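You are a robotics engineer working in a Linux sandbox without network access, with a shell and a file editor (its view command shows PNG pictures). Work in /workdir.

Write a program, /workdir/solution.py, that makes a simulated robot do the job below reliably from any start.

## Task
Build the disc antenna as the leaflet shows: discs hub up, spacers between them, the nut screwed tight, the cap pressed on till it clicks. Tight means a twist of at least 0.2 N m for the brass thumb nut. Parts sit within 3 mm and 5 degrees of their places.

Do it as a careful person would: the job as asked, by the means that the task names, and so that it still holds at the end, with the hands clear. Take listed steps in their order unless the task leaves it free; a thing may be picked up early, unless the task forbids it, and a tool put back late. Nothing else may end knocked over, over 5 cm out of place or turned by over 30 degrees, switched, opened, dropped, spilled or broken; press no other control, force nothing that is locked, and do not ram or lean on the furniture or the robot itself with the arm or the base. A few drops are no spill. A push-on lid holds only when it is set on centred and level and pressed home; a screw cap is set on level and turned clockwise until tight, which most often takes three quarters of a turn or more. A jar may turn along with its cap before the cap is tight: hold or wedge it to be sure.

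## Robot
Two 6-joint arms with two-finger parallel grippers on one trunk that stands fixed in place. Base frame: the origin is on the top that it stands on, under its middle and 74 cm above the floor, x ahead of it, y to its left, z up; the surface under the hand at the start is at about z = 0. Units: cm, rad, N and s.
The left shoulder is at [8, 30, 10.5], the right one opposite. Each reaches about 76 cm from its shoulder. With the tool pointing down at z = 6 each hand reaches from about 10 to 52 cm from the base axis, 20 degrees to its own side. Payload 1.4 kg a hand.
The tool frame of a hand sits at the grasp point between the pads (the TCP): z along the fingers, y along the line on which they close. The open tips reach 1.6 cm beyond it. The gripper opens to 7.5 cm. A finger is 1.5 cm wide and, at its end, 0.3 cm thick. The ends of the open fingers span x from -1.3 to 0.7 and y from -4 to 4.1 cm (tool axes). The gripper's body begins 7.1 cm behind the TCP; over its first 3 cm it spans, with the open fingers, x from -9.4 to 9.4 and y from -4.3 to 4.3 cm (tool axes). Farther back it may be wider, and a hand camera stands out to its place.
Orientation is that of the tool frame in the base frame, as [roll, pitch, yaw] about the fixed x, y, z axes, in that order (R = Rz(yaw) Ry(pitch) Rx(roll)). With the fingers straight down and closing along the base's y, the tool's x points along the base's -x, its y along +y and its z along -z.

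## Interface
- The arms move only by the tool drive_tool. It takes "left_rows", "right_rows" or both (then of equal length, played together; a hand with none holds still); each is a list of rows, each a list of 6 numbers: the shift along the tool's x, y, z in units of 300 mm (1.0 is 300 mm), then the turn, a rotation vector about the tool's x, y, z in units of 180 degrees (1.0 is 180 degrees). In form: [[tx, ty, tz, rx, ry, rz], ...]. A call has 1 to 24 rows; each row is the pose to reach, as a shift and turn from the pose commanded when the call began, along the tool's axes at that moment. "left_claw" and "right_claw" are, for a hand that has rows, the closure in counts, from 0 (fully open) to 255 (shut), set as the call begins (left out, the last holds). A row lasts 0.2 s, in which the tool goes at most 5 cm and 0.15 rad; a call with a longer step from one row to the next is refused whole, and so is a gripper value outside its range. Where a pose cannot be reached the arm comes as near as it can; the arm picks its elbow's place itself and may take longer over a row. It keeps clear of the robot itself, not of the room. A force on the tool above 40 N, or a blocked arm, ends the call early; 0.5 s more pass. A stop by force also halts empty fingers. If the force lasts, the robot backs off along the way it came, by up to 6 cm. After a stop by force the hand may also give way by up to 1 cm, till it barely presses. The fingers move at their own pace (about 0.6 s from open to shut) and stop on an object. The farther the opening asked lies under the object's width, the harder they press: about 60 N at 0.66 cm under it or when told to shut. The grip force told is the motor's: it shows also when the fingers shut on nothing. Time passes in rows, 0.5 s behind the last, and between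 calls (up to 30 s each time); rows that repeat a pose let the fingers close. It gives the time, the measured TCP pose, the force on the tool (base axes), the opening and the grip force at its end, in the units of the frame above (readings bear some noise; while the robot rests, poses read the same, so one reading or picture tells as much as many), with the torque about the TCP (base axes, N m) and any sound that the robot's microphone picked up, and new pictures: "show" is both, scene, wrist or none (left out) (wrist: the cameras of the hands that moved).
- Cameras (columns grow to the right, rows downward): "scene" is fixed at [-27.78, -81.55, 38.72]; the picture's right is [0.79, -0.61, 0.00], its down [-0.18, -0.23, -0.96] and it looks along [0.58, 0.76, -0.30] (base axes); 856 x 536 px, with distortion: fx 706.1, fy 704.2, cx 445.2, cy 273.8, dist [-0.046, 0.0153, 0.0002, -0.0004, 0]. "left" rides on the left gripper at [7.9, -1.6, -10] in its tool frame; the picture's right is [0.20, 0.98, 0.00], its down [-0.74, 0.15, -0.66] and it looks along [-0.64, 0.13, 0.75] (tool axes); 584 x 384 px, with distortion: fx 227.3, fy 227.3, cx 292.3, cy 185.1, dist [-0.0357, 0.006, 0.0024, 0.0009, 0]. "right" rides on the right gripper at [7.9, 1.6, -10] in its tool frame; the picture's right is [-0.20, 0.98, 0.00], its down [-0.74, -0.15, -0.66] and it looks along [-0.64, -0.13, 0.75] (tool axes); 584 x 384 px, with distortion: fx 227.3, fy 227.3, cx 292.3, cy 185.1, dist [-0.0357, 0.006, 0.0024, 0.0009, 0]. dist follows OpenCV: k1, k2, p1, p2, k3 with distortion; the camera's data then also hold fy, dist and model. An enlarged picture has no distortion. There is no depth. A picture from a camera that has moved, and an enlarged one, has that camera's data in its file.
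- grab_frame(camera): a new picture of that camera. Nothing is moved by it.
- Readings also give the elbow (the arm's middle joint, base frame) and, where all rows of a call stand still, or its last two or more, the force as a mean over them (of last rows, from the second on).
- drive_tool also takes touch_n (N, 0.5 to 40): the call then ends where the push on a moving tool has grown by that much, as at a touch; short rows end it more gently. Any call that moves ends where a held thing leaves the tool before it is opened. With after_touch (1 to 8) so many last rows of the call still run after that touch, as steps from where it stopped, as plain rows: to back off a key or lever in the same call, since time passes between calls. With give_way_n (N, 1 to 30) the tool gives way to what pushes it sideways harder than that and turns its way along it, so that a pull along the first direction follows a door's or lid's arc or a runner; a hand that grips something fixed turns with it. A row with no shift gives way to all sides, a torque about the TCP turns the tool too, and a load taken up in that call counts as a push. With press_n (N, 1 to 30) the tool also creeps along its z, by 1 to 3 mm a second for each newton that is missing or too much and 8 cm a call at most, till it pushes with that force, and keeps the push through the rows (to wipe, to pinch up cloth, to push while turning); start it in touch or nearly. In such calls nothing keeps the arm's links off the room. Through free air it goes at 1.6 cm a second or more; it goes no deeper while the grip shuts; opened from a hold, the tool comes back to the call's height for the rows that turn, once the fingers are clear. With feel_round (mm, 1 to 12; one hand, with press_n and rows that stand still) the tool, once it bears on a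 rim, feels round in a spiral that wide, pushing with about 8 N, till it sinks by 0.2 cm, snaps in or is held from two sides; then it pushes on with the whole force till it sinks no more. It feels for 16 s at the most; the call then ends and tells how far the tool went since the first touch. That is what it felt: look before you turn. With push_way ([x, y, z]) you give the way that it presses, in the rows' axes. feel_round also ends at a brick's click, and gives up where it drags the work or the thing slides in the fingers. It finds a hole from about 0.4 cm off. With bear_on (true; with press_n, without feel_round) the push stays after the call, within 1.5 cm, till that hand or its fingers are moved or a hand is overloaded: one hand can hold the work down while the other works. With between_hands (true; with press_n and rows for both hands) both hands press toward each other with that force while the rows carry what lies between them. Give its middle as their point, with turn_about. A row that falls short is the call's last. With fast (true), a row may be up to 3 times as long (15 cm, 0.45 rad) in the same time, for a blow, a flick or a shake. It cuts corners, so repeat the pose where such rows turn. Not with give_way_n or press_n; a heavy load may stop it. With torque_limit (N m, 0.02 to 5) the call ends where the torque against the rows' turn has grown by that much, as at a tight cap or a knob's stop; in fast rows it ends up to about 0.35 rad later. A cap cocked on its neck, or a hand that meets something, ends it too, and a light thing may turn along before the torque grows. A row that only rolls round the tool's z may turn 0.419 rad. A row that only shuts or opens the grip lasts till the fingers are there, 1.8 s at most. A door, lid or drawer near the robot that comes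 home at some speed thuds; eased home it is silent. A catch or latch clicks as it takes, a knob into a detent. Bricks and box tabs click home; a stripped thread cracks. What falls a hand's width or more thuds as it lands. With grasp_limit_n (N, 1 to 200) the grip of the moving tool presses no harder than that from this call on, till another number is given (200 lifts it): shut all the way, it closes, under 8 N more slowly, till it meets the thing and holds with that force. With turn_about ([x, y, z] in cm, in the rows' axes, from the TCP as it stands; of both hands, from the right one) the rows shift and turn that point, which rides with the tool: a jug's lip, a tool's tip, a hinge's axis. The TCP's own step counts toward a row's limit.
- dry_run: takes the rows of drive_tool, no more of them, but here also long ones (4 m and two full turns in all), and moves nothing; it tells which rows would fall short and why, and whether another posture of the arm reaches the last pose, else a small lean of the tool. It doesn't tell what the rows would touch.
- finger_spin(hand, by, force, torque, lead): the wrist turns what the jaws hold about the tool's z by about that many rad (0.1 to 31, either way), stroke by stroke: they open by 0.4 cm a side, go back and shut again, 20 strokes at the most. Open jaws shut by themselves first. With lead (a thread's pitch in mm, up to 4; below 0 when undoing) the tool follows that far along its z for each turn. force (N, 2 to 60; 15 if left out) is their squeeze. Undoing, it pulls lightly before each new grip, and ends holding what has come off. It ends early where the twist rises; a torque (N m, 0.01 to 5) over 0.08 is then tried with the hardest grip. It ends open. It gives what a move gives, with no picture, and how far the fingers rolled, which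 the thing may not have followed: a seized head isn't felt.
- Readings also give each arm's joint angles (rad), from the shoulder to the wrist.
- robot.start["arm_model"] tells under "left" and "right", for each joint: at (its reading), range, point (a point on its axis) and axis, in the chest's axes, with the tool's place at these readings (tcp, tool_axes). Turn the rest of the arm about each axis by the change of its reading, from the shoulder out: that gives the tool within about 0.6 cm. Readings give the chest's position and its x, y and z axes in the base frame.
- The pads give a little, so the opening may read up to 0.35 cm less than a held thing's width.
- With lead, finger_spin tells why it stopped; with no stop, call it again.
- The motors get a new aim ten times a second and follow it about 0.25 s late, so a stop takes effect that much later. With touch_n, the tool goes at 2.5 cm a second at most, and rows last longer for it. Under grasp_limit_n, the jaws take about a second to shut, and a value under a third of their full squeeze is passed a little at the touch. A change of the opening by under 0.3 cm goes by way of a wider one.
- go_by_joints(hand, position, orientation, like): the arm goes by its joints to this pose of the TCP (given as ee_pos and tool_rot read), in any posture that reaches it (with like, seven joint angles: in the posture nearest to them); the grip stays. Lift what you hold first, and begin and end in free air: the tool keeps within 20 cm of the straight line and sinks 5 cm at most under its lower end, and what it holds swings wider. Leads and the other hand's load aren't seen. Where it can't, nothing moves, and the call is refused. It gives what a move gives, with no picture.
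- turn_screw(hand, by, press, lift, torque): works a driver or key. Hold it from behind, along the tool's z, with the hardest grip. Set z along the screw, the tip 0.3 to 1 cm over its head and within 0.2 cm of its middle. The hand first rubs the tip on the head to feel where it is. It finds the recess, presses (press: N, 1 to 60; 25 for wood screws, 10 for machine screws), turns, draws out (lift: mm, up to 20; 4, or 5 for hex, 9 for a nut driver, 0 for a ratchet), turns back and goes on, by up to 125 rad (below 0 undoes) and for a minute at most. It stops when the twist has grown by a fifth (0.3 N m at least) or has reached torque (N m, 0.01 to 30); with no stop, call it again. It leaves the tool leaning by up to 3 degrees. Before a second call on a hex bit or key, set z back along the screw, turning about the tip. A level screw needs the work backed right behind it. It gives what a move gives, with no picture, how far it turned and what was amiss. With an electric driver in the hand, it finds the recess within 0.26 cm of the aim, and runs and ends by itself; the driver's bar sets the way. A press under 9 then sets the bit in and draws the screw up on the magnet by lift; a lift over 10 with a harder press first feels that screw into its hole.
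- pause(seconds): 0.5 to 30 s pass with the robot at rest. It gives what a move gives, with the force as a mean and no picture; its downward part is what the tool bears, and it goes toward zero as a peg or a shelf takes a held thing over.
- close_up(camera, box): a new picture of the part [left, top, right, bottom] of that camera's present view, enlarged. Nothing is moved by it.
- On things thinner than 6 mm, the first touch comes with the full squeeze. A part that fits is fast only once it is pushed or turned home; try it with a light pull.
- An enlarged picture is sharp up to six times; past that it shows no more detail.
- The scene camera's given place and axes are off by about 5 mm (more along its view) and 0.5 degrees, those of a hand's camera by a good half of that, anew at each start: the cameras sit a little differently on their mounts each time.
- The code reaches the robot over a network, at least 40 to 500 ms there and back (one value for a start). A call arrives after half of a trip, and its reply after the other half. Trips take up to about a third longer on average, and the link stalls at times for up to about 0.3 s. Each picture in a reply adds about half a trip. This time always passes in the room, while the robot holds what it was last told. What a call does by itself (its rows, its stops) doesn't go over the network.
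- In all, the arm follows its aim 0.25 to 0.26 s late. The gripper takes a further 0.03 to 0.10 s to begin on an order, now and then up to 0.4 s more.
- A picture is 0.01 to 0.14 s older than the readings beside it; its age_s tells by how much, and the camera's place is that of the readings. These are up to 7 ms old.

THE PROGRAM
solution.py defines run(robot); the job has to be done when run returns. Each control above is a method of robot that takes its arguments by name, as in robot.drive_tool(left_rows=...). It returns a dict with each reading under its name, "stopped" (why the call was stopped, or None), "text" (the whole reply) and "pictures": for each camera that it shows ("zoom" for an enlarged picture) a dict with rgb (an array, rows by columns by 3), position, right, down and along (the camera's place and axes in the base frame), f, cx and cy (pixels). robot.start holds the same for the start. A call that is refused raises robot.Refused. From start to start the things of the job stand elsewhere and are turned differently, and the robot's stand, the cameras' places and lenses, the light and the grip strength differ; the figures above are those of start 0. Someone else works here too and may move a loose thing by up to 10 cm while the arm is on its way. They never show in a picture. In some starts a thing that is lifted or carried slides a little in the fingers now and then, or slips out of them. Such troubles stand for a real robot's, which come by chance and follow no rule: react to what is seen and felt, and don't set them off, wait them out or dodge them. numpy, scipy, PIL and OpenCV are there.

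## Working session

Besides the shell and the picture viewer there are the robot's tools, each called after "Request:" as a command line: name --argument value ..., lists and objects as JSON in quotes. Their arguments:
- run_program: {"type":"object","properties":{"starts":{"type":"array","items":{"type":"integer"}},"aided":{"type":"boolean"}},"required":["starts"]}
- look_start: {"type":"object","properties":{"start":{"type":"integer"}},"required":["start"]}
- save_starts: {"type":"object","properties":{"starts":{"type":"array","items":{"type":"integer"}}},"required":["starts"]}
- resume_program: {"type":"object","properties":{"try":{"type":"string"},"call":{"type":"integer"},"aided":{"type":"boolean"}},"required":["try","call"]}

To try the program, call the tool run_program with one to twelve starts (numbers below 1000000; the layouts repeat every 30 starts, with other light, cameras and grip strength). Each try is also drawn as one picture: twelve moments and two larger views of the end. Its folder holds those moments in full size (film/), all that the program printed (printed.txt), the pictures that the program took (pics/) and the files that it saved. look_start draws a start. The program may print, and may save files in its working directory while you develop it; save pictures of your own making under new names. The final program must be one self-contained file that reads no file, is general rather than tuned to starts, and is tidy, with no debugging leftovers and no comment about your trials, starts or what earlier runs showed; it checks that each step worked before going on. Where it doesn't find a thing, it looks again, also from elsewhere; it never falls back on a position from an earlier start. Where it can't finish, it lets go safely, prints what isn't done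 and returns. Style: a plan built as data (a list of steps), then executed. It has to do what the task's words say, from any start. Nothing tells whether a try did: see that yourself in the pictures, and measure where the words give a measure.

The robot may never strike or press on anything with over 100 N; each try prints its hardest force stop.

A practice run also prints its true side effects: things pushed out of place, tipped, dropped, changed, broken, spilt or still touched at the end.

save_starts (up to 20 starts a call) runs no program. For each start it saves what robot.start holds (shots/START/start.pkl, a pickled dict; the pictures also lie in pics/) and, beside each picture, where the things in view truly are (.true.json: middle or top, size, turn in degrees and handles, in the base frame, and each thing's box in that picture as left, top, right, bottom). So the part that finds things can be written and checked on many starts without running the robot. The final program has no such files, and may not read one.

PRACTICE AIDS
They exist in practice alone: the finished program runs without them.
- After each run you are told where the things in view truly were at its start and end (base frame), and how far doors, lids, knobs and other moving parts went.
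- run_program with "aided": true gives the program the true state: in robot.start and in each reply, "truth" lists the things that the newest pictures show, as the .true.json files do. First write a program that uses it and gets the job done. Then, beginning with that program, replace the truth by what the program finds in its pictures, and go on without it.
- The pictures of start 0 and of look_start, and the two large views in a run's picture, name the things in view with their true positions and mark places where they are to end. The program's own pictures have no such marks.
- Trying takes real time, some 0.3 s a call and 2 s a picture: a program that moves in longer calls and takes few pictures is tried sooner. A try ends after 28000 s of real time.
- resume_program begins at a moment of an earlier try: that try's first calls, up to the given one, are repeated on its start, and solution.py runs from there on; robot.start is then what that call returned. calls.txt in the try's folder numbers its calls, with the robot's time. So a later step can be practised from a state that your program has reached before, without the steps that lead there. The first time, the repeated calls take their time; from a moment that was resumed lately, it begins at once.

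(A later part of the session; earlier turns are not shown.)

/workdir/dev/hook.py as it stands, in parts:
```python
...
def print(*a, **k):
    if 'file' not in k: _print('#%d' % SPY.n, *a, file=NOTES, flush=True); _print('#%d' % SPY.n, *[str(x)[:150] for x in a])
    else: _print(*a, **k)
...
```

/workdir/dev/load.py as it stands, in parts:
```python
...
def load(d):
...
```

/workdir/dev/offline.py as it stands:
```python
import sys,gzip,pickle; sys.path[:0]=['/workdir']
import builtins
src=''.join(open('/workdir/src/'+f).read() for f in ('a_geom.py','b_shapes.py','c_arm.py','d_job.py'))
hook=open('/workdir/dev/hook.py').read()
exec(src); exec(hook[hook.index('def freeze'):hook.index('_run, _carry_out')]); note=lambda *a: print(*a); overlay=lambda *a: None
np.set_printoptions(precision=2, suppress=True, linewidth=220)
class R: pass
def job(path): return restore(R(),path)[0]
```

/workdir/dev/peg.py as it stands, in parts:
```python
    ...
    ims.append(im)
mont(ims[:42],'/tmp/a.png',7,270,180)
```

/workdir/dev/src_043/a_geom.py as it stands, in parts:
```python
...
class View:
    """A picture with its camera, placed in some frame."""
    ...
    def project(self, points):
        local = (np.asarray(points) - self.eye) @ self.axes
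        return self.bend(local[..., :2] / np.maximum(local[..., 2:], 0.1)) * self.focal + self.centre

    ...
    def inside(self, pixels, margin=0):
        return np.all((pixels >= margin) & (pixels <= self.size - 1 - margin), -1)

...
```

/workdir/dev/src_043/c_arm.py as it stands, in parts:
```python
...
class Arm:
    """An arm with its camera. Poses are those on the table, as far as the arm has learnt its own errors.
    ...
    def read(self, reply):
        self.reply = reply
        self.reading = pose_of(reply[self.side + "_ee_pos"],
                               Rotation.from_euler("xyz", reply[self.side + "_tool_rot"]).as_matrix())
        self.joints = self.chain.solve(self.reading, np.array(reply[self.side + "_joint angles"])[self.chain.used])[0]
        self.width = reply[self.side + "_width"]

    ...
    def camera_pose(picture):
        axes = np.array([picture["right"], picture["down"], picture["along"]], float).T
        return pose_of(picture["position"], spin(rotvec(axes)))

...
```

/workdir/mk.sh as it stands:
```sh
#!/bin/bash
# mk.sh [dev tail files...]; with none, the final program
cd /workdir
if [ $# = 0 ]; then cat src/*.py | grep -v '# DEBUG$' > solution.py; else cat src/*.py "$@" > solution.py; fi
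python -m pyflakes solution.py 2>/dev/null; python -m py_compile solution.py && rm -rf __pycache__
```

Request:
run_program --starts '[147]' --aided true

```text
start 147: the program ran to its end; ended at 307 s after 238 calls; force stops 0; side effects: none; picture: runs/044_start147/film.png
truly, at the start (base frame, cm): antenna foot middle [25.2, -11.0, 10.4], turned 37.0 degrees; large silver disc middle [36.4, 29.6, 1.0], turned -89.0 degrees; short white spacer middle [23.1, -27.6, 1.0], turned -90.0 degrees; copper disc middle [37.7, 19.0, 1.0], turned -89.0 degrees; short white spacer middle [23.0, -33.1, 1.0], turned 94.0 degrees; gold disc middle [24.6, 30.5, 1.0], turned -89.0 degrees; long black spacer middle [24.8, -42.8, 1.4], turned 6.0 degrees; small silver disc middle [23.9, 18.3, 1.0], turned -89.0 degrees; long black spacer middle [29.7, -27.6, 1.4], turned -90.0 degrees; small silver disc middle [28.8, 23.4, 1.0], turned -89.0 degrees; long black spacer middle [31.7, -35.0, 1.4], turned 94.0 degrees; small silver disc middle [39.1, -29.8, 1.0], turned 74.0 degrees; brass thumb nut middle [37.7, -35.9, 1.1], turned -90.0 degrees; red tip cap middle [37.6, -42.1, 1.2], turned -90.0 degrees; spacer tray middle [30.9, -34.7, 0.6], turned -90.0 degrees; disc tray middle [31.0, 24.7, 0.6], turned -89.0 degrees
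truly, at the end (base frame, cm): antenna foot middle [25.2, -11.0, 10.4], turned 37.0 degrees; large silver disc middle [25.3, -11.1, 3.2], turned -152.0 degrees; short white spacer middle [29.1, -24.9, 1.0], turned -106.0 degrees; copper disc middle [37.7, 19.0, 1.0], turned -89.0 degrees; short white spacer middle [28.9, -29.7, 1.0], turned 95.0 degrees; gold disc middle [24.6, 30.5, 1.0], turned -89.0 degrees; long black spacer middle [24.9, -42.8, 1.4], turned 6.0 degrees; long black spacer middle [29.8, -27.6, 1.4], turned -90.0 degrees; small silver disc middle [28.8, 23.4, 1.0], turned -89.0 degrees; long black spacer middle [31.7, -34.9, 1.4], turned 94.0 degrees; small silver disc middle [39.2, -29.8, 1.0], turned 74.0 degrees; brass thumb nut middle [37.7, -35.9, 1.1], turned -90.0 degrees; red tip cap middle [37.7, -42.1, 1.2], turned -90.0 degrees; blue test plug middle [20.9, 40.5, 0.6], turned 90.0 degrees; blue test plug middle [20.9, 44.5, 0.6], turned 90.0 degrees; grey test plug middle [20.9, 46.5, 0.6], turned 90.0 degrees
#126 put on the first white spacer: forced
#145 put on the first white spacer: forced
#194 put on the first white spacer: forced
#213 put on the first white spacer: forced
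#216 put on the first white spacer: the right arm did not get there: stopped in row 12 (right hand): the held thing left the tool; the commanded pose is no
#234 put on the first white spacer: the white spacer is no longer seen where it was
#238 Not done: put on the first white spacer; put on the copper disc; put on the second white spacer; put on the gold disc; put on the first black spacer;
```

```bash
cd /workdir && ./mk.sh && cp solution.py dev/final_v1.py && rm -rf dev/src_final1 && cp -r src dev/src_final1 && awk 'length>120' solution.py | wc -l && grep -n '#' solution.py | grep -v -- '# ----' ; grep -n "^import\|^from" solution.py; tail -45 solution.py
```

```text
0
5:import copy
6:import re
8:import cv2
9:import numpy as np
10:from scipy import ndimage
11:from scipy.spatial.transform import Rotation
    ("put on the gold disc", Job.put_on, "left", GOLD_DISC),
    ("put on the first black spacer", Job.put_on, "right", BLACK_SPACER),
    ("put on the first small silver disc", Job.put_on, "left", SMALL_DISC),
    ("put on the second black spacer", Job.put_on, "right", BLACK_SPACER),
    ("put on the second small silver disc", Job.put_on, "left", SMALL_DISC),
    ("put on the third black spacer", Job.put_on, "right", BLACK_SPACER),
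    ("put on the third small silver disc", Job.put_on, "right", SMALL_DISC),
    ("put on the nut", Job.put_on, "right", NUT),
    ("screw the nut tight", Job.tighten, "right", NUT),
    ("press on the cap till it clicks", Job.press_on, "right", CAP),
]


def carry_out(job, step, troubles):
    """Do a step, trying anew after each trouble. Tells whether it is done."""
    text, action, side, kind = step
    job.brought_by, job.tried = None, []
    for job.attempt in range(ATTEMPTS):
        try:
            if job.attempt:
                job.regroup()
            action(job, job.arms[side], kind)
            return True
        except troubles as trouble:
            print(f"{text}: {trouble}")
            job.upset.add(kind)
    return False


def give_up(job, steps, troubles):
    """Get the hands clear and empty, and tell which steps are left."""
    for action in (job.regroup, job.let_go):
        try:
            action()
        except troubles as trouble:
            print(f"while letting go: {trouble}")
    print("Not done: " + "; ".join(text for text, *_ in steps) + ".")


def run(robot):
    job, troubles = Job(robot), (Trouble, robot.Refused, ValueError, cv2.error)
    for index, step in enumerate(PLAN):
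        if not carry_out(job, step, troubles):
            return give_up(job, PLAN[index:], troubles)
    print("The antenna is built.")
```

Request:
run_program --starts '[150,153,156,159,162,164,165,168,171,174,176,179]'

```text
start 150: the program ran to its end; ended at 1139 s after 842 calls; force stops 0; side effects: none; picture: runs/045_start150/film.png
truly, at the start (base frame, cm): antenna foot middle [18.3, -5.5, 10.4], turned 55.0 degrees; large silver disc middle [35.4, 23.6, 1.0], turned -86.0 degrees; short white spacer middle [24.3, -34.5, 1.0], turned -178.0 degrees; copper disc middle [37.2, 13.1, 1.0], turned -86.0 degrees; short white spacer middle [22.8, -39.5, 1.0], turned -90.0 degrees; gold disc middle [23.6, 23.9, 1.0], turned -86.0 degrees; long black spacer middle [24.7, -48.0, 1.4], turned -148.0 degrees; small silver disc middle [22.6, 12.7, 1.0], turned -165.0 degrees; long black spacer middle [29.4, -32.5, 1.4], turned -90.0 degrees; small silver disc middle [28.1, 17.0, 1.0], turned -86.0 degrees; long black spacer middle [30.4, -39.8, 1.4], turned -123.0 degrees; small silver disc middle [37.4, -33.5, 1.0], turned -90.0 degrees; brass thumb nut middle [37.4, -40.7, 1.1], turned -90.0 degrees; red tip cap middle [37.4, -46.9, 1.2], turned -90.0 degrees; blue test lead middle [33.0, 37.5, 0.3]; spacer tray middle [30.6, -39.5, 0.6], turned -90.0 degrees
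truly, at the end (base frame, cm): antenna foot middle [18.3, -5.7, 10.4], turned 53.0 degrees; large silver disc middle [18.3, -5.7, 3.2], turned -142.0 degrees; small silver disc middle [18.4, -5.7, 14.1], turned 163.0 degrees; small silver disc middle [18.3, -5.7, 17.3], turned -38.0 degrees; brass thumb nut middle [18.3, -5.7, 18.6], turned -114.0 degrees; red tip cap middle [18.3, -5.7, 20.5], turned -2.0 degrees; blue test plug middle [20.9, 39.5, 0.6], turned 90.0 degrees; blue test plug middle [20.9, 35.5, 0.6], turned 90.0 degrees; grey test plug middle [20.9, 41.5, 0.6], turned 90.0 degrees; grey test plug middle [20.9, 45.5, 0.6], turned 90.0 degrees; black test plug middle [20.9, 47.5, 0.6], turned 90.0 degrees; spacer tray middle [30.6, -39.5, 0.6], turned -90.0 degrees; blue test lead middle [33.0, 37.5, 0.3]; black test plug middle [20.9, 51.5, 0.6], turned 90.0 degrees; grey test lead middle [33.0, 43.5, 0.3]; brown test plug middle [20.9, 53.5, 0.6], turned 90.0 degrees
The antenna is built.

start 153: the program ran to its end; ended at 1203 s after 929 calls; force stops 0; side effects: none; picture: runs/045_start153/film.png
truly, at the start (base frame, cm): antenna foot middle [39.2, -9.9, 10.4], turned 137.0 degrees; large silver disc middle [40.6, 22.5, 1.0], turned -89.0 degrees; short white spacer middle [26.1, -33.9, 1.0], turned -124.0 degrees; copper disc middle [41.9, 11.9, 1.0], turned -89.0 degrees; short white spacer middle [27.5, -41.2, 1.0], turned 127.0 degrees; gold disc middle [28.9, 23.5, 1.0], turned -89.0 degrees; long black spacer middle [27.8, -46.5, 1.4], turned -90.0 degrees; small silver disc middle [28.1, 11.3, 1.0], turned -89.0 degrees; long black spacer middle [34.4, -32.5, 1.4], turned -90.0 degrees; small silver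 disc middle [33.0, 16.4, 1.0], turned -89.0 degrees; long black spacer middle [34.4, -39.5, 1.4], turned -90.0 degrees; small silver disc middle [42.4, -33.5, 1.0], turned -90.0 degrees; brass thumb nut middle [42.4, -39.2, 1.1], turned 176.0 degrees; red tip cap middle [41.9, -45.3, 1.2], turned 6.0 degrees; blue test lead middle [38.0, 37.5, 0.3]; spacer tray middle [35.6, -39.5, 0.6], turned -90.0 degrees
truly, at the end (base frame, cm): antenna foot middle [33.4, -4.3, 10.4], turned 125.0 degrees; large silver disc middle [33.3, -4.3, 3.2], turned -122.0 degrees; copper disc middle [33.4, -4.3, 5.5], turned -121.0 degrees; gold disc middle [33.3, -4.2, 7.7], turned -152.0 degrees; long black spacer middle [33.3, -4.3, 12.5], turned -23.0 degrees; small silver disc middle [33.4, -4.2, 14.1], turned -113.0 degrees; long black spacer middle [33.3, -4.3, 15.7], turned -56.0 degrees; small silver disc middle [33.4, -4.3, 10.9], turned -127.0 degrees; long black spacer middle [33.4, -4.3, 9.3], turned -34.0 degrees; small silver disc middle [33.3, -4.2, 17.3], turned -26.0 degrees; brass thumb nut middle [33.4, -4.3, 18.6], turned 112.0 degrees; red tip cap middle [33.4, -4.3, 20.5], turned 72.0 degrees; blue test plug middle [25.9, 39.5, 0.6], turned 90.0 degrees; blue test plug middle [25.9, 35.5, 0.6], turned 90.0 degrees; grey test plug middle [25.9, 41.5, 0.6], turned 90.0 degrees; grey test plug middle [25.9, 45.5, 0.6], turned 90.0 degrees
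find the rod with the left hand: the left camera does not see the rod where it was
put on the third small silver disc: the right arm did not get there: stopped in row 9 (right hand): the held thing left the tool; the commanded pose is now the measured one
The antenna is built.

start 156: the program ran to its end; ended at 1158 s after 887 calls; force stops 0; side effects: none; picture: runs/045_start156/film.png
truly, at the start (base frame, cm): antenna foot middle [36.7, -1.5, 10.4], turned -120.0 degrees; large silver disc middle [40.6, 26.7, 1.0], turned -80.0 degrees; short white spacer middle [27.8, -27.5, 1.0], turned -90.0 degrees; copper disc middle [43.4, 16.5, 1.0], turned -80.0 degrees; short white spacer middle [27.8, -34.5, 1.0], turned -90.0 degrees; gold disc middle [28.9, 26.0, 1.0], turned -80.0 degrees; long black spacer middle [27.8, -41.5, 1.4], turned -90.0 degrees; small silver disc middle [29.9, 13.8, 1.0], turned -80.0 degrees; long black spacer middle [34.4, -27.5, 1.4], turned -90.0 degrees; small silver disc middle [34.0, 19.5, 1.0], turned -80.0 degrees; long black spacer middle [33.4, -33.8, 1.4], turned -31.0 degrees; small silver disc middle [42.4, -28.5, 1.0], turned -90.0 degrees; brass thumb nut middle [42.4, -35.7, 1.1], turned -90.0 degrees; red tip cap middle [42.4, -41.9, 1.2], turned -90.0 degrees; spacer tray middle [35.6, -34.5, 0.6], turned -90.0 degrees; disc tray middle [36.0, 21.1, 0.6], turned -80.0 degrees
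truly, at the end (base frame, cm): antenna foot middle [36.7, -1.5, 10.4], turned -121.0 degrees; large silver disc middle [36.7, -1.5, 3.2], turned -119.0 degrees; copper disc middle [36.7, -1.5, 5.5], turned -115.0 degrees; gold disc middle [36.7, -1.5, 7.7], turned -134.0 degrees; long black spacer middle [36.7, -1.5, 9.3], turned -32.0 degrees; small silver disc middle [36.7, -1.5, 14.1], turned -106.0 degrees; small silver disc middle [36.7, -1.4, 10.9], turned -121.0 degrees; small silver disc middle [36.7, -1.5, 17.3], turned -66.0 degrees; brass thumb nut middle [36.7, -1.5, 18.6], turned -180.0 degrees; red tip cap middle [36.7, -1.5, 20.5], turned -28.0 degrees; blue test plug middle [25.9, 40.5, 0.6], turned 90.0 degrees; blue test plug middle [25.9, 44.5, 0.6], turned 90.0 degrees; grey test plug middle [25.9, 46.5, 0.6], turned 90.0 degrees; grey test plug middle [25.9, 50.5, 0.6], turned 90.0 degrees; spacer tray middle [35.6, -34.5, 0.6], turned -90.0 degrees; black test plug middle [25.9, 52.5, 0.6], turned 90.0 degrees
The antenna is built.

start 159: the program ran to its end; ended at 1234 s after 887 calls; force stops 0; side effects: none; picture: runs/045_start159/film.png
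truly, at the start (base frame, cm): antenna foot middle [28.7, 5.8, 10.4], turned 148.0 degrees; large silver disc middle [35.0, 35.4, 1.0], turned -83.0 degrees; copper disc middle [37.4, 25.0, 1.0], turned -83.0 degrees; short white spacer middle [24.1, -25.8, 1.0], turned -91.0 degrees; gold disc middle [23.3, 35.2, 1.0], turned -83.0 degrees; long black spacer middle [24.0, -32.8, 1.4], turned -91.0 degrees; small silver disc middle [23.8, 23.0, 1.0], turned -83.0 degrees; long black spacer middle [30.8, -18.9, 1.4], turned -91.0 degrees; small silver disc middle [26.2, 29.0, 1.0], turned -173.0 degrees; long black spacer middle [30.7, -25.9, 1.4], turned -91.0 degrees; small silver disc middle [38.0, -19.1, 1.0], turned 148.0 degrees; brass thumb nut middle [38.7, -27.2, 1.1], turned -91.0 degrees; red tip cap middle [38.6, -33.4, 1.2], turned -91.0 degrees; spacer tray middle [31.9, -25.9, 0.6], turned -91.0 degrees; disc tray middle [30.2, 30.0, 0.6], turned -83.0 degrees; blue test lead middle [33.0, 47.5, 0.3]
truly, at the end (base frame, cm): antenna foot middle [28.5, 5.7, 10.4], turned 146.0 degrees; large silver disc middle [28.5, 5.7, 3.2], turned -145.0 degrees; copper disc middle [28.5, 5.7, 5.5], turned -71.0 degrees; gold disc middle [28.5, 5.8, 7.7], turned 174.0 degrees; small silver disc middle [28.5, 5.8, 10.9], turned -78.0 degrees; small silver disc middle [28.5, 5.7, 14.1], turned 130.0 degrees; small silver disc middle [28.5, 5.8, 17.3], turned 173.0 degrees; brass thumb nut middle [28.5, 5.7, 18.6], turned -168.0 degrees; red tip cap middle [28.5, 5.7, 20.5], turned -22.0 degrees; blue test plug middle [20.9, 45.5, 0.6], turned 90.0 degrees; blue test plug middle [20.9, 49.5, 0.6], turned 90.0 degrees; disc tray middle [30.2, 30.0, 0.6], turned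 -83.0 degrees; red test plug middle [20.9, -50.0, 0.6], turned 90.0 degrees; grey test plug middle [20.9, 51.5, 0.6], turned 90.0 degrees; spacer tray middle [31.8, -26.0, 0.6], turned -91.0 degrees; blue test lead middle [33.0, 47.5, 0.3]
put on the copper disc: the left arm did not get there: stopped in row 1 (left hand): the held thing left the tool; the commanded pose is now the measured one
put on the first small silver disc: the small silver disc is no longer seen where it was
The antenna is built.

start 162: the program ran to its end; ended at 1268 s after 849 calls; force stops 0; side effects: none; picture: runs/045_start162/film.png
truly, at the start (base frame, cm): antenna foot middle [21.3, 3.5, 10.4], turned -13.0 degrees; large silver disc middle [35.7, 32.1, 1.0], turned -89.0 degrees; short white spacer middle [22.8, -22.5, 1.0], turned -90.0 degrees; copper disc middle [37.1, 21.6, 1.0], turned -89.0 degrees; short white spacer middle [22.8, -29.5, 1.0], turned -90.0 degrees; gold disc middle [24.0, 33.1, 1.0], turned -89.0 degrees; long black spacer middle [21.8, -35.0, 1.4], turned 29.0 degrees; small silver disc middle [23.3, 20.8, 1.0], turned -89.0 degrees; long black spacer middle [29.7, -21.5, 1.4], turned 7.0 degrees; small silver disc middle [28.2, 26.0, 1.0], turned -89.0 degrees; long black spacer middle [29.4, -29.5, 1.4], turned -90.0 degrees; small silver disc middle [36.3, -23.2, 1.0], turned -104.0 degrees; brass thumb nut middle [37.4, -30.7, 1.1], turned -90.0 degrees; red tip cap middle [37.4, -36.9, 1.2], turned -90.0 degrees; spacer tray middle [30.6, -29.5, 0.6], turned -90.0 degrees; disc tray middle [30.4, 27.2, 0.6], turned -89.0 degrees
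truly, at the end (base frame, cm): antenna foot middle [21.1, 3.4, 10.4], turned -16.0 degrees; large silver disc middle [21.1, 3.3, 3.2], turned -156.0 degrees; copper disc middle [21.1, 3.4, 5.5], turned -137.0 degrees; gold disc middle [21.1, 3.3, 7.7], turned 164.0 degrees; small silver disc middle [21.0, 3.4, 14.1], turned -96.0 degrees; small silver disc middle [21.1, 3.3, 10.9], turned -159.0 degrees; long black spacer middle [21.1, 3.3, 12.5], turned -38.0 degrees; small silver disc middle [21.1, 3.4, 17.3], turned -68.0 degrees; brass thumb nut middle [21.1, 3.4, 18.6], turned -157.0 degrees; red tip cap middle [21.1, 3.4, 20.5], turned -7.0 degrees; blue test plug middle [20.9, 45.5, 0.6], turned 90.0 degrees; red test plug middle [20.9, -50.0, 0.6], turned 90.0 degrees; blue test plug middle [20.9, 49.5, 0.6], turned 90.0 degrees; spacer tray middle [30.5, -29.6, 0.6], turned -90.0 degrees; grey test plug middle [20.9, 51.5, 0.6], turned 90.0 degrees; disc tray middle [30.4, 27.2, 0.6], turned -89.0 degrees
The antenna is built.

start 164: the program ran to its end; ended at 1400 s after 875 calls; force stops 0; side effects: none; picture: runs/045_start164/film.png
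truly, at the start (base frame, cm): antenna foot middle [38.0, 5.5, 10.4], turned 84.0 degrees; large silver disc middle [35.7, 43.7, 1.0], turned -84.0 degrees; copper disc middle [37.9, 33.2, 1.0], turned -84.0 degrees; short white spacer middle [24.9, -20.3, 1.0], turned 61.0 degrees; gold disc middle [23.9, 43.6, 1.0], turned -84.0 degrees; long black spacer middle [23.8, -26.5, 1.4], turned -88.0 degrees; small silver disc middle [24.2, 31.4, 1.0], turned -84.0 degrees; small silver disc middle [28.7, 36.9, 1.0], turned -84.0 degrees; long black spacer middle [30.2, -19.4, 1.4], turned -88.0 degrees; small silver disc middle [37.7, -14.7, 1.0], turned -172.0 degrees; brass thumb nut middle [39.2, -22.0, 1.1], turned 167.0 degrees; red tip cap middle [38.4, -26.5, 1.2], turned -88.0 degrees; disc tray middle [30.7, 38.3, 0.6], turned -84.0 degrees; spacer tray middle [31.4, -19.3, 0.6], turned -88.0 degrees; red test lead middle [33.1, -42.0, 0.3]; yellow test lead middle [33.1, -48.0, 0.3]
truly, at the end (base frame, cm): antenna foot middle [38.0, 5.5, 10.4], turned 84.0 degrees; large silver disc middle [38.0, 5.6, 3.2], turned -149.0 degrees; copper disc middle [38.0, 5.6, 5.5], turned -130.0 degrees; gold disc middle [38.0, 5.6, 7.7], turned -160.0 degrees; long black spacer middle [38.0, 5.6, 9.3], turned -10.0 degrees; small silver disc middle [38.0, 5.5, 10.9], turned -160.0 degrees; long black spacer middle [38.0, 5.5, 12.5], turned -84.0 degrees; small silver disc middle [38.0, 5.5, 14.1], turned -149.0 degrees; small silver disc middle [38.0, 5.5, 17.3], turned -165.0 degrees; brass thumb nut middle [38.0, 5.5, 18.6], turned 100.0 degrees; red tip cap middle [38.0, 5.5, 20.5], turned -48.0 degrees; red test plug middle [20.9, -40.0, 0.6], turned 90.0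 degrees; red test plug middle [20.9, -44.0, 0.6], turned 90.0 degrees; yellow test plug middle [20.9, -46.0, 0.6], turned 90.0 degrees; disc tray middle [30.7, 38.3, 0.6], turned -84.0 degrees; red test lead middle [33.1, -42.0, 0.3]
The antenna is built.

start 165: the program ran to its end; ended at 1128 s after 741 calls; force stops 0; side effects: none; picture: runs/045_start165/film.png
truly, at the start (base frame, cm): antenna foot middle [41.7, 5.2, 10.4], turned -27.0 degrees; large silver disc middle [41.4, 38.3, 1.0], turned -94.0 degrees; short white spacer middle [27.8, -17.5, 1.0], turned -90.0 degrees; copper disc middle [41.8, 27.7, 1.0], turned -94.0 degrees; short white spacer middle [26.2, -23.1, 1.0], turned 85.0 degrees; gold disc middle [29.8, 40.3, 1.0], turned -94.0 degrees; long black spacer middle [26.4, -29.2, 1.4], turned -66.0 degrees; small silver disc middle [28.0, 28.2, 1.0], turned -94.0 degrees; long black spacer middle [34.4, -17.5, 1.4], turned -90.0 degrees; small silver disc middle [33.3, 32.9, 1.0], turned -94.0 degrees; long black spacer middle [32.6, -23.4, 1.4], turned 58.0 degrees; small silver disc middle [42.4, -18.5, 1.0], turned -90.0 degrees; brass thumb nut middle [42.4, -25.7, 1.1], turned -90.0 degrees; red tip cap middle [44.2, -30.6, 1.2], turned -57.0 degrees; disc tray middle [35.6, 33.9, 0.6], turned -94.0 degrees; spacer tray middle [35.6, -24.5, 0.6], turned -90.0 degrees
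truly, at the end (base frame, cm): antenna foot middle [41.7, 5.2, 10.4], turned -27.0 degrees; large silver disc middle [41.7, 5.2, 3.2], turned -146.0 degrees; copper disc middle [41.7, 5.2, 5.5], turned -124.0 degrees; gold disc middle [41.7, 5.3, 7.8], turned -151.0 degrees; small silver disc middle [41.8, 5.2, 11.0], turned -147.0 degrees; long black spacer middle [49.1, 5.3, 0.7], turned 156.0 degrees; small silver disc middle [41.7, 5.2, 14.2], turned -135.0 degrees; small silver disc middle [42.5, -18.5, 1.0], turned -90.0 degrees; brass thumb nut middle [42.4, -25.7, 1.1], turned -90.0 degrees; red tip cap middle [44.2, -30.6, 1.2], turned -57.0 degrees; red test plug middle [25.9, -45.0, 0.6], turned 90.0 degrees; red test plug middle [25.9, -49.0, 0.6], turned 90.0 degrees; yellow test plug middle [25.9, -51.0, 0.6], turned 90.0 degrees; disc tray middle [35.6, 33.9, 0.6], turned -94.0 degrees; yellow test plug middle [25.9, -55.0, 0.6], turned 90.0 degrees; red test lead middle [38.1, -47.0, 0.3]
put on the second black spacer: the right arm did not get there: stopped in row 14 (right hand): the held thing left the tool; the commanded pose is now the measured one
put on the third black spacer: no black spacer is in sight and in reach
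put on the third black spacer: no black spacer is in sight and in reach
put on the third black spacer: no black spacer is in sight and in reach
put on the third black spacer: no black spacer is in sight and in reach
put on the third black spacer: no black spacer is in sight and in reach
put on the third black spacer: no black spacer is in sight and in reach
Not done: put on the third black spacer; put on the third small silver disc; put on the nut; screw the nut tight; press on the cap till it clicks.

start 168: the program ran to its end; ended at 1194 s after 867 calls; force stops 0; side effects: none; picture: runs/045_start168/film.png
truly, at the start (base frame, cm): antenna foot middle [13.8, 7.2, 10.4], turned -47.0 degrees; large silver disc middle [36.2, 39.2, 1.0], turned -93.0 degrees; copper disc middle [36.6, 28.5, 1.0], turned -93.0 degrees; short white spacer middle [23.1, -25.4, 1.0], turned -56.0 degrees; gold disc middle [24.5, 41.1, 1.0], turned -93.0 degrees; long black spacer middle [23.6, -28.9, 1.4], turned 42.0 degrees; small silver disc middle [22.8, 28.9, 1.0], turned -93.0 degrees; long black spacer middle [30.2, -19.0, 1.4], turned 67.0 degrees; small silver disc middle [28.1, 33.6, 1.0], turned -93.0 degrees; long black spacer middle [29.1, -24.0, 1.4], turned -93.0 degrees; small silver disc middle [37.4, -18.5, 1.0], turned -93.0 degrees; brass thumb nut middle [37.0, -25.7, 1.1], turned -93.0 degrees; red tip cap middle [35.0, -31.4, 1.2], turned -147.0 degrees; disc tray middle [30.4, 34.7, 0.6], turned -93.0 degrees; spacer tray middle [30.3, -24.1, 0.6], turned -93.0 degrees; red test lead middle [33.1, -47.0, 0.3]
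truly, at the end (base frame, cm): antenna foot middle [13.7, 7.1, 10.4], turned -49.0 degrees; large silver disc middle [13.7, 7.1, 3.2], turned 177.0 degrees; copper disc middle [13.7, 7.1, 5.5], turned -165.0 degrees; gold disc middle [13.7, 7.1, 7.7], turned 149.0 degrees; small silver disc middle [13.7, 7.1, 10.9], turned 153.0 degrees; small silver disc middle [13.7, 7.1, 14.1], turned 174.0 degrees; small silver disc middle [13.7, 7.1, 17.3], turned -50.0 degrees; brass thumb nut middle [13.7, 7.1, 18.6], turned 116.0 degrees; red tip cap middle [13.7, 7.1, 20.5], turned -65.0 degrees; red test plug middle [20.9, -45.0, 0.6], turned 90.0 degrees; disc tray middle [30.4, 34.7, 0.6], turned -93.0 degrees; red test plug middle [20.9, -49.0, 0.6], turned 90.0 degrees; blue test plug middle [20.9, 50.5, 0.6], turned 90.0 degrees; yellow test plug middle [20.9, -51.0, 0.6], turned 90.0 degrees; red test lead middle [33.1, -47.0, 0.3]; spacer tray middle [30.3, -24.1, 0.6], turned -93.0 degrees
put on the nut: the right arm did not get there: stopped in row 8 (right hand): the held thing left the tool; the commanded pose is now the measured one
The antenna is built.

start 171: the program ran to its end; ended at 1088 s after 840 calls; force stops 0; side effects: none; picture: runs/045_start171/film.png
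truly, at the start (base frame, cm): antenna foot middle [31.1, -0.2, 10.4], turned -79.0 degrees; large silver disc middle [35.4, 33.3, 1.0], turned -82.0 degrees; short white spacer middle [22.8, -22.5, 1.0], turned -90.0 degrees; copper disc middle [37.9, 23.0, 1.0], turned -82.0 degrees; short white spacer middle [22.8, -29.5, 1.0], turned -90.0 degrees; gold disc middle [23.6, 33.0, 1.0], turned -82.0 degrees; small silver disc middle [24.3, 20.7, 1.0], turned -82.0 degrees; long black spacer middle [29.5, -24.0, 1.4], turned -107.0 degrees; small silver disc middle [28.5, 26.4, 1.0], turned -82.0 degrees; long black spacer middle [28.2, -29.6, 1.4], turned 90.0 degrees; small silver disc middle [37.4, -23.5, 1.0], turned -90.0 degrees; brass thumb nut middle [37.4, -30.7, 1.1], turned -90.0 degrees; red tip cap middle [38.1, -38.8, 1.2], turned -133.0 degrees; spacer tray middle [30.6, -29.5, 0.6], turned -90.0 degrees; disc tray middle [30.6, 27.8, 0.6], turned -82.0 degrees; blue test lead middle [33.0, 47.5, 0.3]
truly, at the end (base frame, cm): antenna foot middle [31.1, -0.2, 10.4], turned -80.0 degrees; large silver disc middle [31.1, -0.2, 3.2], turned -140.0 degrees; copper disc middle [31.1, -0.1, 5.5], turned -123.0 degrees; gold disc middle [31.1, -0.1, 7.7], turned -175.0 degrees; small silver disc middle [31.1, -0.2, 10.9], turned -86.0 degrees; small silver disc middle [31.1, -0.1, 14.1], turned -132.0 degrees; small silver disc middle [31.1, -0.1, 17.3], turned -71.0 degrees; brass thumb nut middle [31.1, -0.2, 18.6], turned -174.0 degrees; red tip cap middle [31.1, -0.2, 20.5], turned -10.0 degrees; blue test plug middle [20.9, 45.5, 0.6], turned 90.0 degrees; red test plug middle [20.9, -50.0, 0.6], turned 90.0 degrees; blue test plug middle [20.9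, 49.5, 0.6], turned 90.0 degrees; grey test plug middle [20.9, 51.5, 0.6], turned 90.0 degrees; spacer tray middle [30.6, -29.6, 0.6], turned -90.0 degrees; disc tray middle [30.6, 27.8, 0.6], turned -82.0 degrees; red test plug middle [20.9, -54.0, 0.6], turned 90.0 degrees
The antenna is built.

start 174: the program ran to its end; ended at 1222 s after 862 calls; force stops 0; side effects: none; picture: runs/045_start174/film.png
truly, at the start (base frame, cm): antenna foot middle [17.2, 5.4, 10.4], turned 59.0 degrees; large silver disc middle [30.5, 43.1, 1.0], turned -84.0 degrees; short white spacer middle [19.5, -12.8, 1.0], turned 167.0 degrees; copper disc middle [32.6, 32.7, 1.0], turned -84.0 degrees; short white spacer middle [19.2, -18.0, 1.0], turned -92.0 degrees; long black spacer middle [18.9, -25.0, 1.4], turned -92.0 degrees; small silver disc middle [18.9, 30.9, 1.0], turned -84.0 degrees; long black spacer middle [26.0, -11.3, 1.4], turned -92.0 degrees; small silver disc middle [23.4, 36.4, 1.0], turned -84.0 degrees; long black spacer middle [25.8, -18.2, 1.4], turned -92.0 degrees; small silver disc middle [35.6, -14.6, 1.0], turned 5.0 degrees; brass thumb nut middle [33.7, -19.7, 1.1], turned -92.0 degrees; red tip cap middle [33.5, -25.9, 1.2], turned -92.0 degrees; antenna leaflet middle [54.1, 19.0, 13.3], turned -89.0 degrees; disc tray middle [25.5, 37.8, 0.6], turned -84.0 degrees; red test lead middle [28.1, -42.0, 0.3]
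truly, at the end (base frame, cm): antenna foot middle [17.2, 5.3, 10.4], turned 58.0 degrees; large silver disc middle [17.2, 5.3, 3.2], turned -175.0 degrees; copper disc middle [17.2, 5.3, 5.5], turned -156.0 degrees; gold disc middle [17.2, 5.3, 7.7], turned 139.0 degrees; small silver disc middle [17.2, 5.3, 10.9], turned 149.0 degrees; small silver disc middle [17.2, 5.3, 14.1], turned 168.0 degrees; small silver disc middle [17.2, 5.3, 17.3], turned 31.0 degrees; brass thumb nut middle [17.2, 5.3, 18.6], turned 167.0 degrees; red tip cap middle [17.2, 5.3, 20.5], turned -32.0 degrees; disc tray middle [25.5, 37.8, 0.6], turned -84.0 degrees; red test plug middle [15.9, -40.0, 0.6], turned 90.0 degrees; red test lead middle [28.1, -42.0, 0.3]; red test plug middle [15.9, -44.0, 0.6], turned 90.0 degrees; yellow test plug middle [15.9, -46.0, 0.6], turned 90.0 degrees; yellow test lead middle [28.1, -48.0, 0.3]; yellow test plug middle [15.9, -50.0, 0.6], turned 90.0 degrees
The antenna is built.

start 176: the program ran to its end; ended at 1209 s after 865 calls; force stops 0; side effects: none; picture: runs/045_start176/film.png
truly, at the start (base frame, cm): antenna foot middle [22.4, -10.3, 10.4], turned -150.0 degrees; large silver disc middle [35.2, 23.3, 1.0], turned -89.0 degrees; short white spacer middle [21.5, -33.2, 1.0], turned -169.0 degrees; copper disc middle [36.4, 12.7, 1.0], turned -89.0 degrees; short white spacer middle [22.8, -39.5, 1.0], turned -90.0 degrees; gold disc middle [24.0, 25.7, 1.0], turned -8.0 degrees; long black spacer middle [22.8, -46.5, 1.4], turned -90.0 degrees; small silver disc middle [22.6, 12.1, 1.0], turned -89.0 degrees; long black spacer middle [29.4, -32.5, 1.4], turned -90.0 degrees; small silver disc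 middle [27.6, 17.2, 1.0], turned -89.0 degrees; long black spacer middle [29.4, -39.5, 1.4], turned -90.0 degrees; small silver disc middle [37.4, -33.5, 1.0], turned -90.0 degrees; brass thumb nut middle [36.7, -39.8, 1.1], turned 88.0 degrees; red tip cap middle [38.6, -44.8, 1.2], turned -60.0 degrees; blue test lead middle [33.0, 37.5, 0.3]; antenna leaflet middle [55.9, -22.4, 13.3], turned -90.0 degrees
truly, at the end (base frame, cm): antenna foot middle [22.4, -10.2, 10.4], turned -151.0 degrees; large silver disc middle [22.4, -10.2, 3.2], turned -144.0 degrees; copper disc middle [22.3, -10.2, 5.5], turned -144.0 degrees; gold disc middle [22.4, -10.2, 7.7], turned -29.0 degrees; long black spacer middle [22.4, -10.3, 15.7], turned -9.0 degrees; small silver disc middle [22.4, -10.2, 14.1], turned -103.0 degrees; long black spacer middle [22.3, -10.3, 9.3], turned -41.0 degrees; small silver disc middle [22.4, -10.3, 10.9], turned -140.0 degrees; long black spacer middle [22.4, -10.2, 12.5], turned -62.0 degrees; small silver disc middle [22.4, -10.2, 17.3], turned -48.0 degrees; brass thumb nut middle [22.4, -10.2, 18.6], turned 75.0 degrees; red tip cap middle [22.4, -10.2, 20.5], turned 35.0 degrees; blue test plug middle [20.9, 39.5, 0.6], turned 90.0 degrees; blue test plug middle [20.9, 35.5, 0.6], turned 90.0 degrees; grey test plug middle [20.9, 41.5, 0.6], turned 90.0 degrees; grey test plug middle [20.9, 45.5, 0.6], turned 90.0 degrees
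put on the copper disc: the copper disc is no longer seen where it was
put on the nut: the right arm did not get there: stopped in row 8 (right hand): the held thing left the tool; the commanded pose is now the measured one
The antenna is built.

start 179: the program ran to its end; ended at 1118 s after 855 calls; force stops 0; side effects: none; picture: runs/045_start179/film.png
truly, at the start (base frame, cm): antenna foot middle [29.2, -13.3, 10.4], turned -10.0 degrees; large silver disc middle [40.9, 24.9, 1.0], turned -88.0 degrees; short white spacer middle [27.8, -32.5, 1.0], turned -90.0 degrees; copper disc middle [42.2, 14.3, 1.0], turned -88.0 degrees; short white spacer middle [27.8, -39.5, 1.0], turned -90.0 degrees; gold disc middle [29.1, 25.8, 1.0], turned -88.0 degrees; long black spacer middle [27.8, -46.5, 1.4], turned -90.0 degrees; small silver disc middle [26.8, 14.0, 1.0], turned -105.0 degrees; long black spacer middle [34.3, -30.6, 1.4], turned -58.0 degrees; small silver disc middle [33.3, 18.7, 1.0], turned -88.0 degrees; long black spacer middle [34.4, -39.5, 1.4], turned -90.0 degrees; small silver disc middle [41.0, -32.8, 1.0], turned 9.0 degrees; brass thumb nut middle [42.4, -40.7, 1.1], turned -90.0 degrees; red tip cap middle [42.4, -46.9, 1.2], turned -90.0 degrees; blue test lead middle [38.0, 37.5, 0.3]; disc tray middle [35.5, 20.0, 0.6], turned -88.0 degrees
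truly, at the end (base frame, cm): antenna foot middle [29.1, -13.3, 10.4], turned -11.0 degrees; large silver disc middle [29.1, -13.4, 3.2], turned -142.0 degrees; copper disc middle [29.2, -13.3, 5.5], turned -132.0 degrees; short white spacer middle [29.1, -13.3, 6.6], turned -25.0 degrees; gold disc middle [29.1, -13.3, 7.7], turned -146.0 degrees; long black spacer middle [29.2, -13.4, 12.5], turned -25.0 degrees; small silver disc middle [29.1, -13.3, 14.1], turned -142.0 degrees; long black spacer middle [29.1, -13.3, 15.7], turned -93.0 degrees; small silver disc middle [29.1, -13.3, 10.9], turned -137.0 degrees; long black spacer middle [29.1, -13.3, 9.3], turned -41.0 degrees; small silver disc middle [29.1, -13.3, 17.3], turned 38.0 degrees; brass thumb nut middle [29.1, -13.3, 18.6], turned -162.0 degrees; red tip cap middle [29.1, -13.3, 20.5], turned -27.0 degrees; blue test plug middle [25.9, 39.5, 0.6], turned 90.0 degrees; blue test plug middle [25.9, 35.5, 0.6], turned 90.0 degrees; grey test plug middle [25.9, 41.5, 0.6], turned 90.0 degrees
The antenna is built.
```

```bash
cd /workdir; ls runs/045_start165; ls runs/045_start165/pics | wc -l; ls runs/045_start165/pics | tail -40; grep -n "left the tool" runs/045_start165/calls.txt | cut -c1-300; sed -n '355,372p' runs/045_start165/calls.txt | cut -c1-160
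```

```text
calls.txt
film
film.png
pics
printed.txt
solution.py
586
760_right.json
760_right.png
761_zoom.json
761_zoom.png
763_right.json
763_right.png
765_right.json
765_right.png
767_right.json
767_right.png
768_zoom.json
768_zoom.png
769_zoom.json
769_zoom.png
771_right.json
771_right.png
773_right.json
773_right.png
775_right.json
775_right.png
778_left.json
778_left.png
780_left.json
780_left.png
783_left.json
783_left.png
785_left.json
785_left.png
787_left.json
787_left.png
789_left.json
789_left.png
791_left.json
791_left.png
793_left.json
793_left.png
795_left.json
795_left.png
797_left.json
797_left.png
355 456.1 s drive_tool
356 456.3 s close_up
357 458.2 s drive_tool
358 459.3 s drive_tool
359 459.5 s close_up
360 460.8 s drive_tool
361 462.0 s drive_tool
362 463.1 s drive_tool
363 464.7 s drive_tool
364 466.5 s drive_tool
365 467.8 s drive_tool
366 468.0 s close_up
367 472.1 s drive_tool
368 473.4 s drive_tool
369 477.8 s drive_tool
370 479.9 s drive_tool
371 480.1 s grab_frame
372 480.8 s close_up
```

View /workdir/runs/045_start165/film.png

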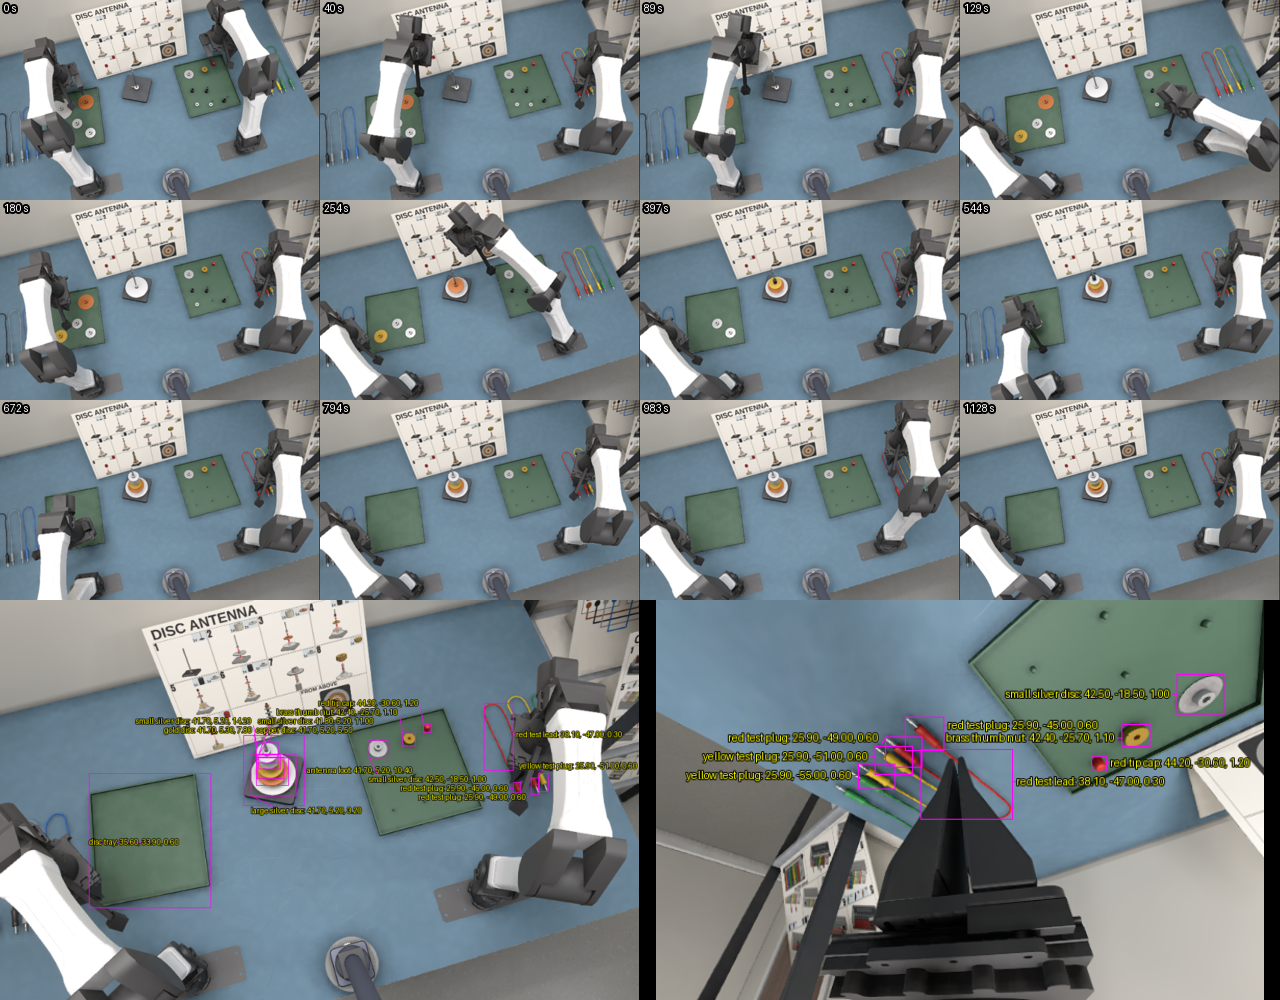

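```bash
cd /workdir && cat > /tmp/t.py <<'E'
exec(open('/workdir/dev/offline.py').read())
import glob,json
P=np.array([49.1,5.3,0.7]); ims=[]
for f in sorted(glob.glob('/workdir/runs/045_start165/pics/7[4-9]*.json')):
    if 'zoom' in f: continue
    j=json.load(open(f)); im=cv2.imread(f[:-4]+'png'); j['rgb']=im[...,::-1]
    c=Arm.camera_pose(j); v=View(j,c[:3,3],c[:3,:3]); px=v.project(P)
    print(f[-14:],c[:3,3],px,v.inside(px))
    if v.inside(px):
        cv2.circle(im,tuple(np.int32(px)),22,(255,0,255),1); cv2.putText(im,f[-14:-5],(5,20),0,0.6,(0,0,255),2); ims.append(im)
ims=ims[-8:][:6]
ims+=[ims[0]*0]*(-len(ims)%2)
cv2.imwrite('/tmp/a.png',np.vstack([np.hstack(ims[i:i+2]) for i in range(0,len(ims),2)]))
E
python /tmp/t.py | tail -22
```

```text
/746_left.json [25.39 36.04 25.34] [-130.57   43.11] False
/748_left.json [19.94 38.85 24.76] [384.29 241.48] True
754_right.json [ 14.03 -27.84  25.35] [519.46 171.53] True
756_right.json [ 26.49 -28.    25.5 ] [570.87  97.66] True
758_right.json [ 18.63 -35.54  25.27] [346.17 240.49] True
760_right.json [ 14.23 -27.93  25.3 ] [523.02 166.92] True
763_right.json [ 26.27 -27.79  25.34] [564.33  99.81] True
765_right.json [ 18.78 -35.58  25.36] [348.12 240.84] True
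767_right.json [ 19.06 -31.76  25.56] [1064.47 -243.3 ] False
771_right.json [ 25.53 -26.19  25.17] [420.05 185.71] True
773_right.json [ 26.61 -33.88  25.66] [ 958.17 -179.23] False
775_right.json [ 19.23 -38.12  24.69] [252.44 248.51] True
/778_left.json [13.08 29.95 25.55] [133.89 216.91] True
/780_left.json [25.61 30.   25.62] [103.55 162.64] True
/783_left.json [19.07 37.   25.47] [288.66 248.72] True
/785_left.json [13.26 30.02 25.41] [133.12 216.34] True
/787_left.json [25.31 30.08 25.27] [ 98.95 163.32] True
/789_left.json [19.27 36.93 25.62] [288.23 248.74] True
/791_left.json [17.38 33.63 25.28] [-175.03   41.53] False
/793_left.json [25.09 27.91 25.72] [226.   205.91] True
/795_left.json [25.42 36.1  25.26] [-129.84   42.64] False
/797_left.json [19.95 38.8  24.8 ] [383.25 241.53] True
```

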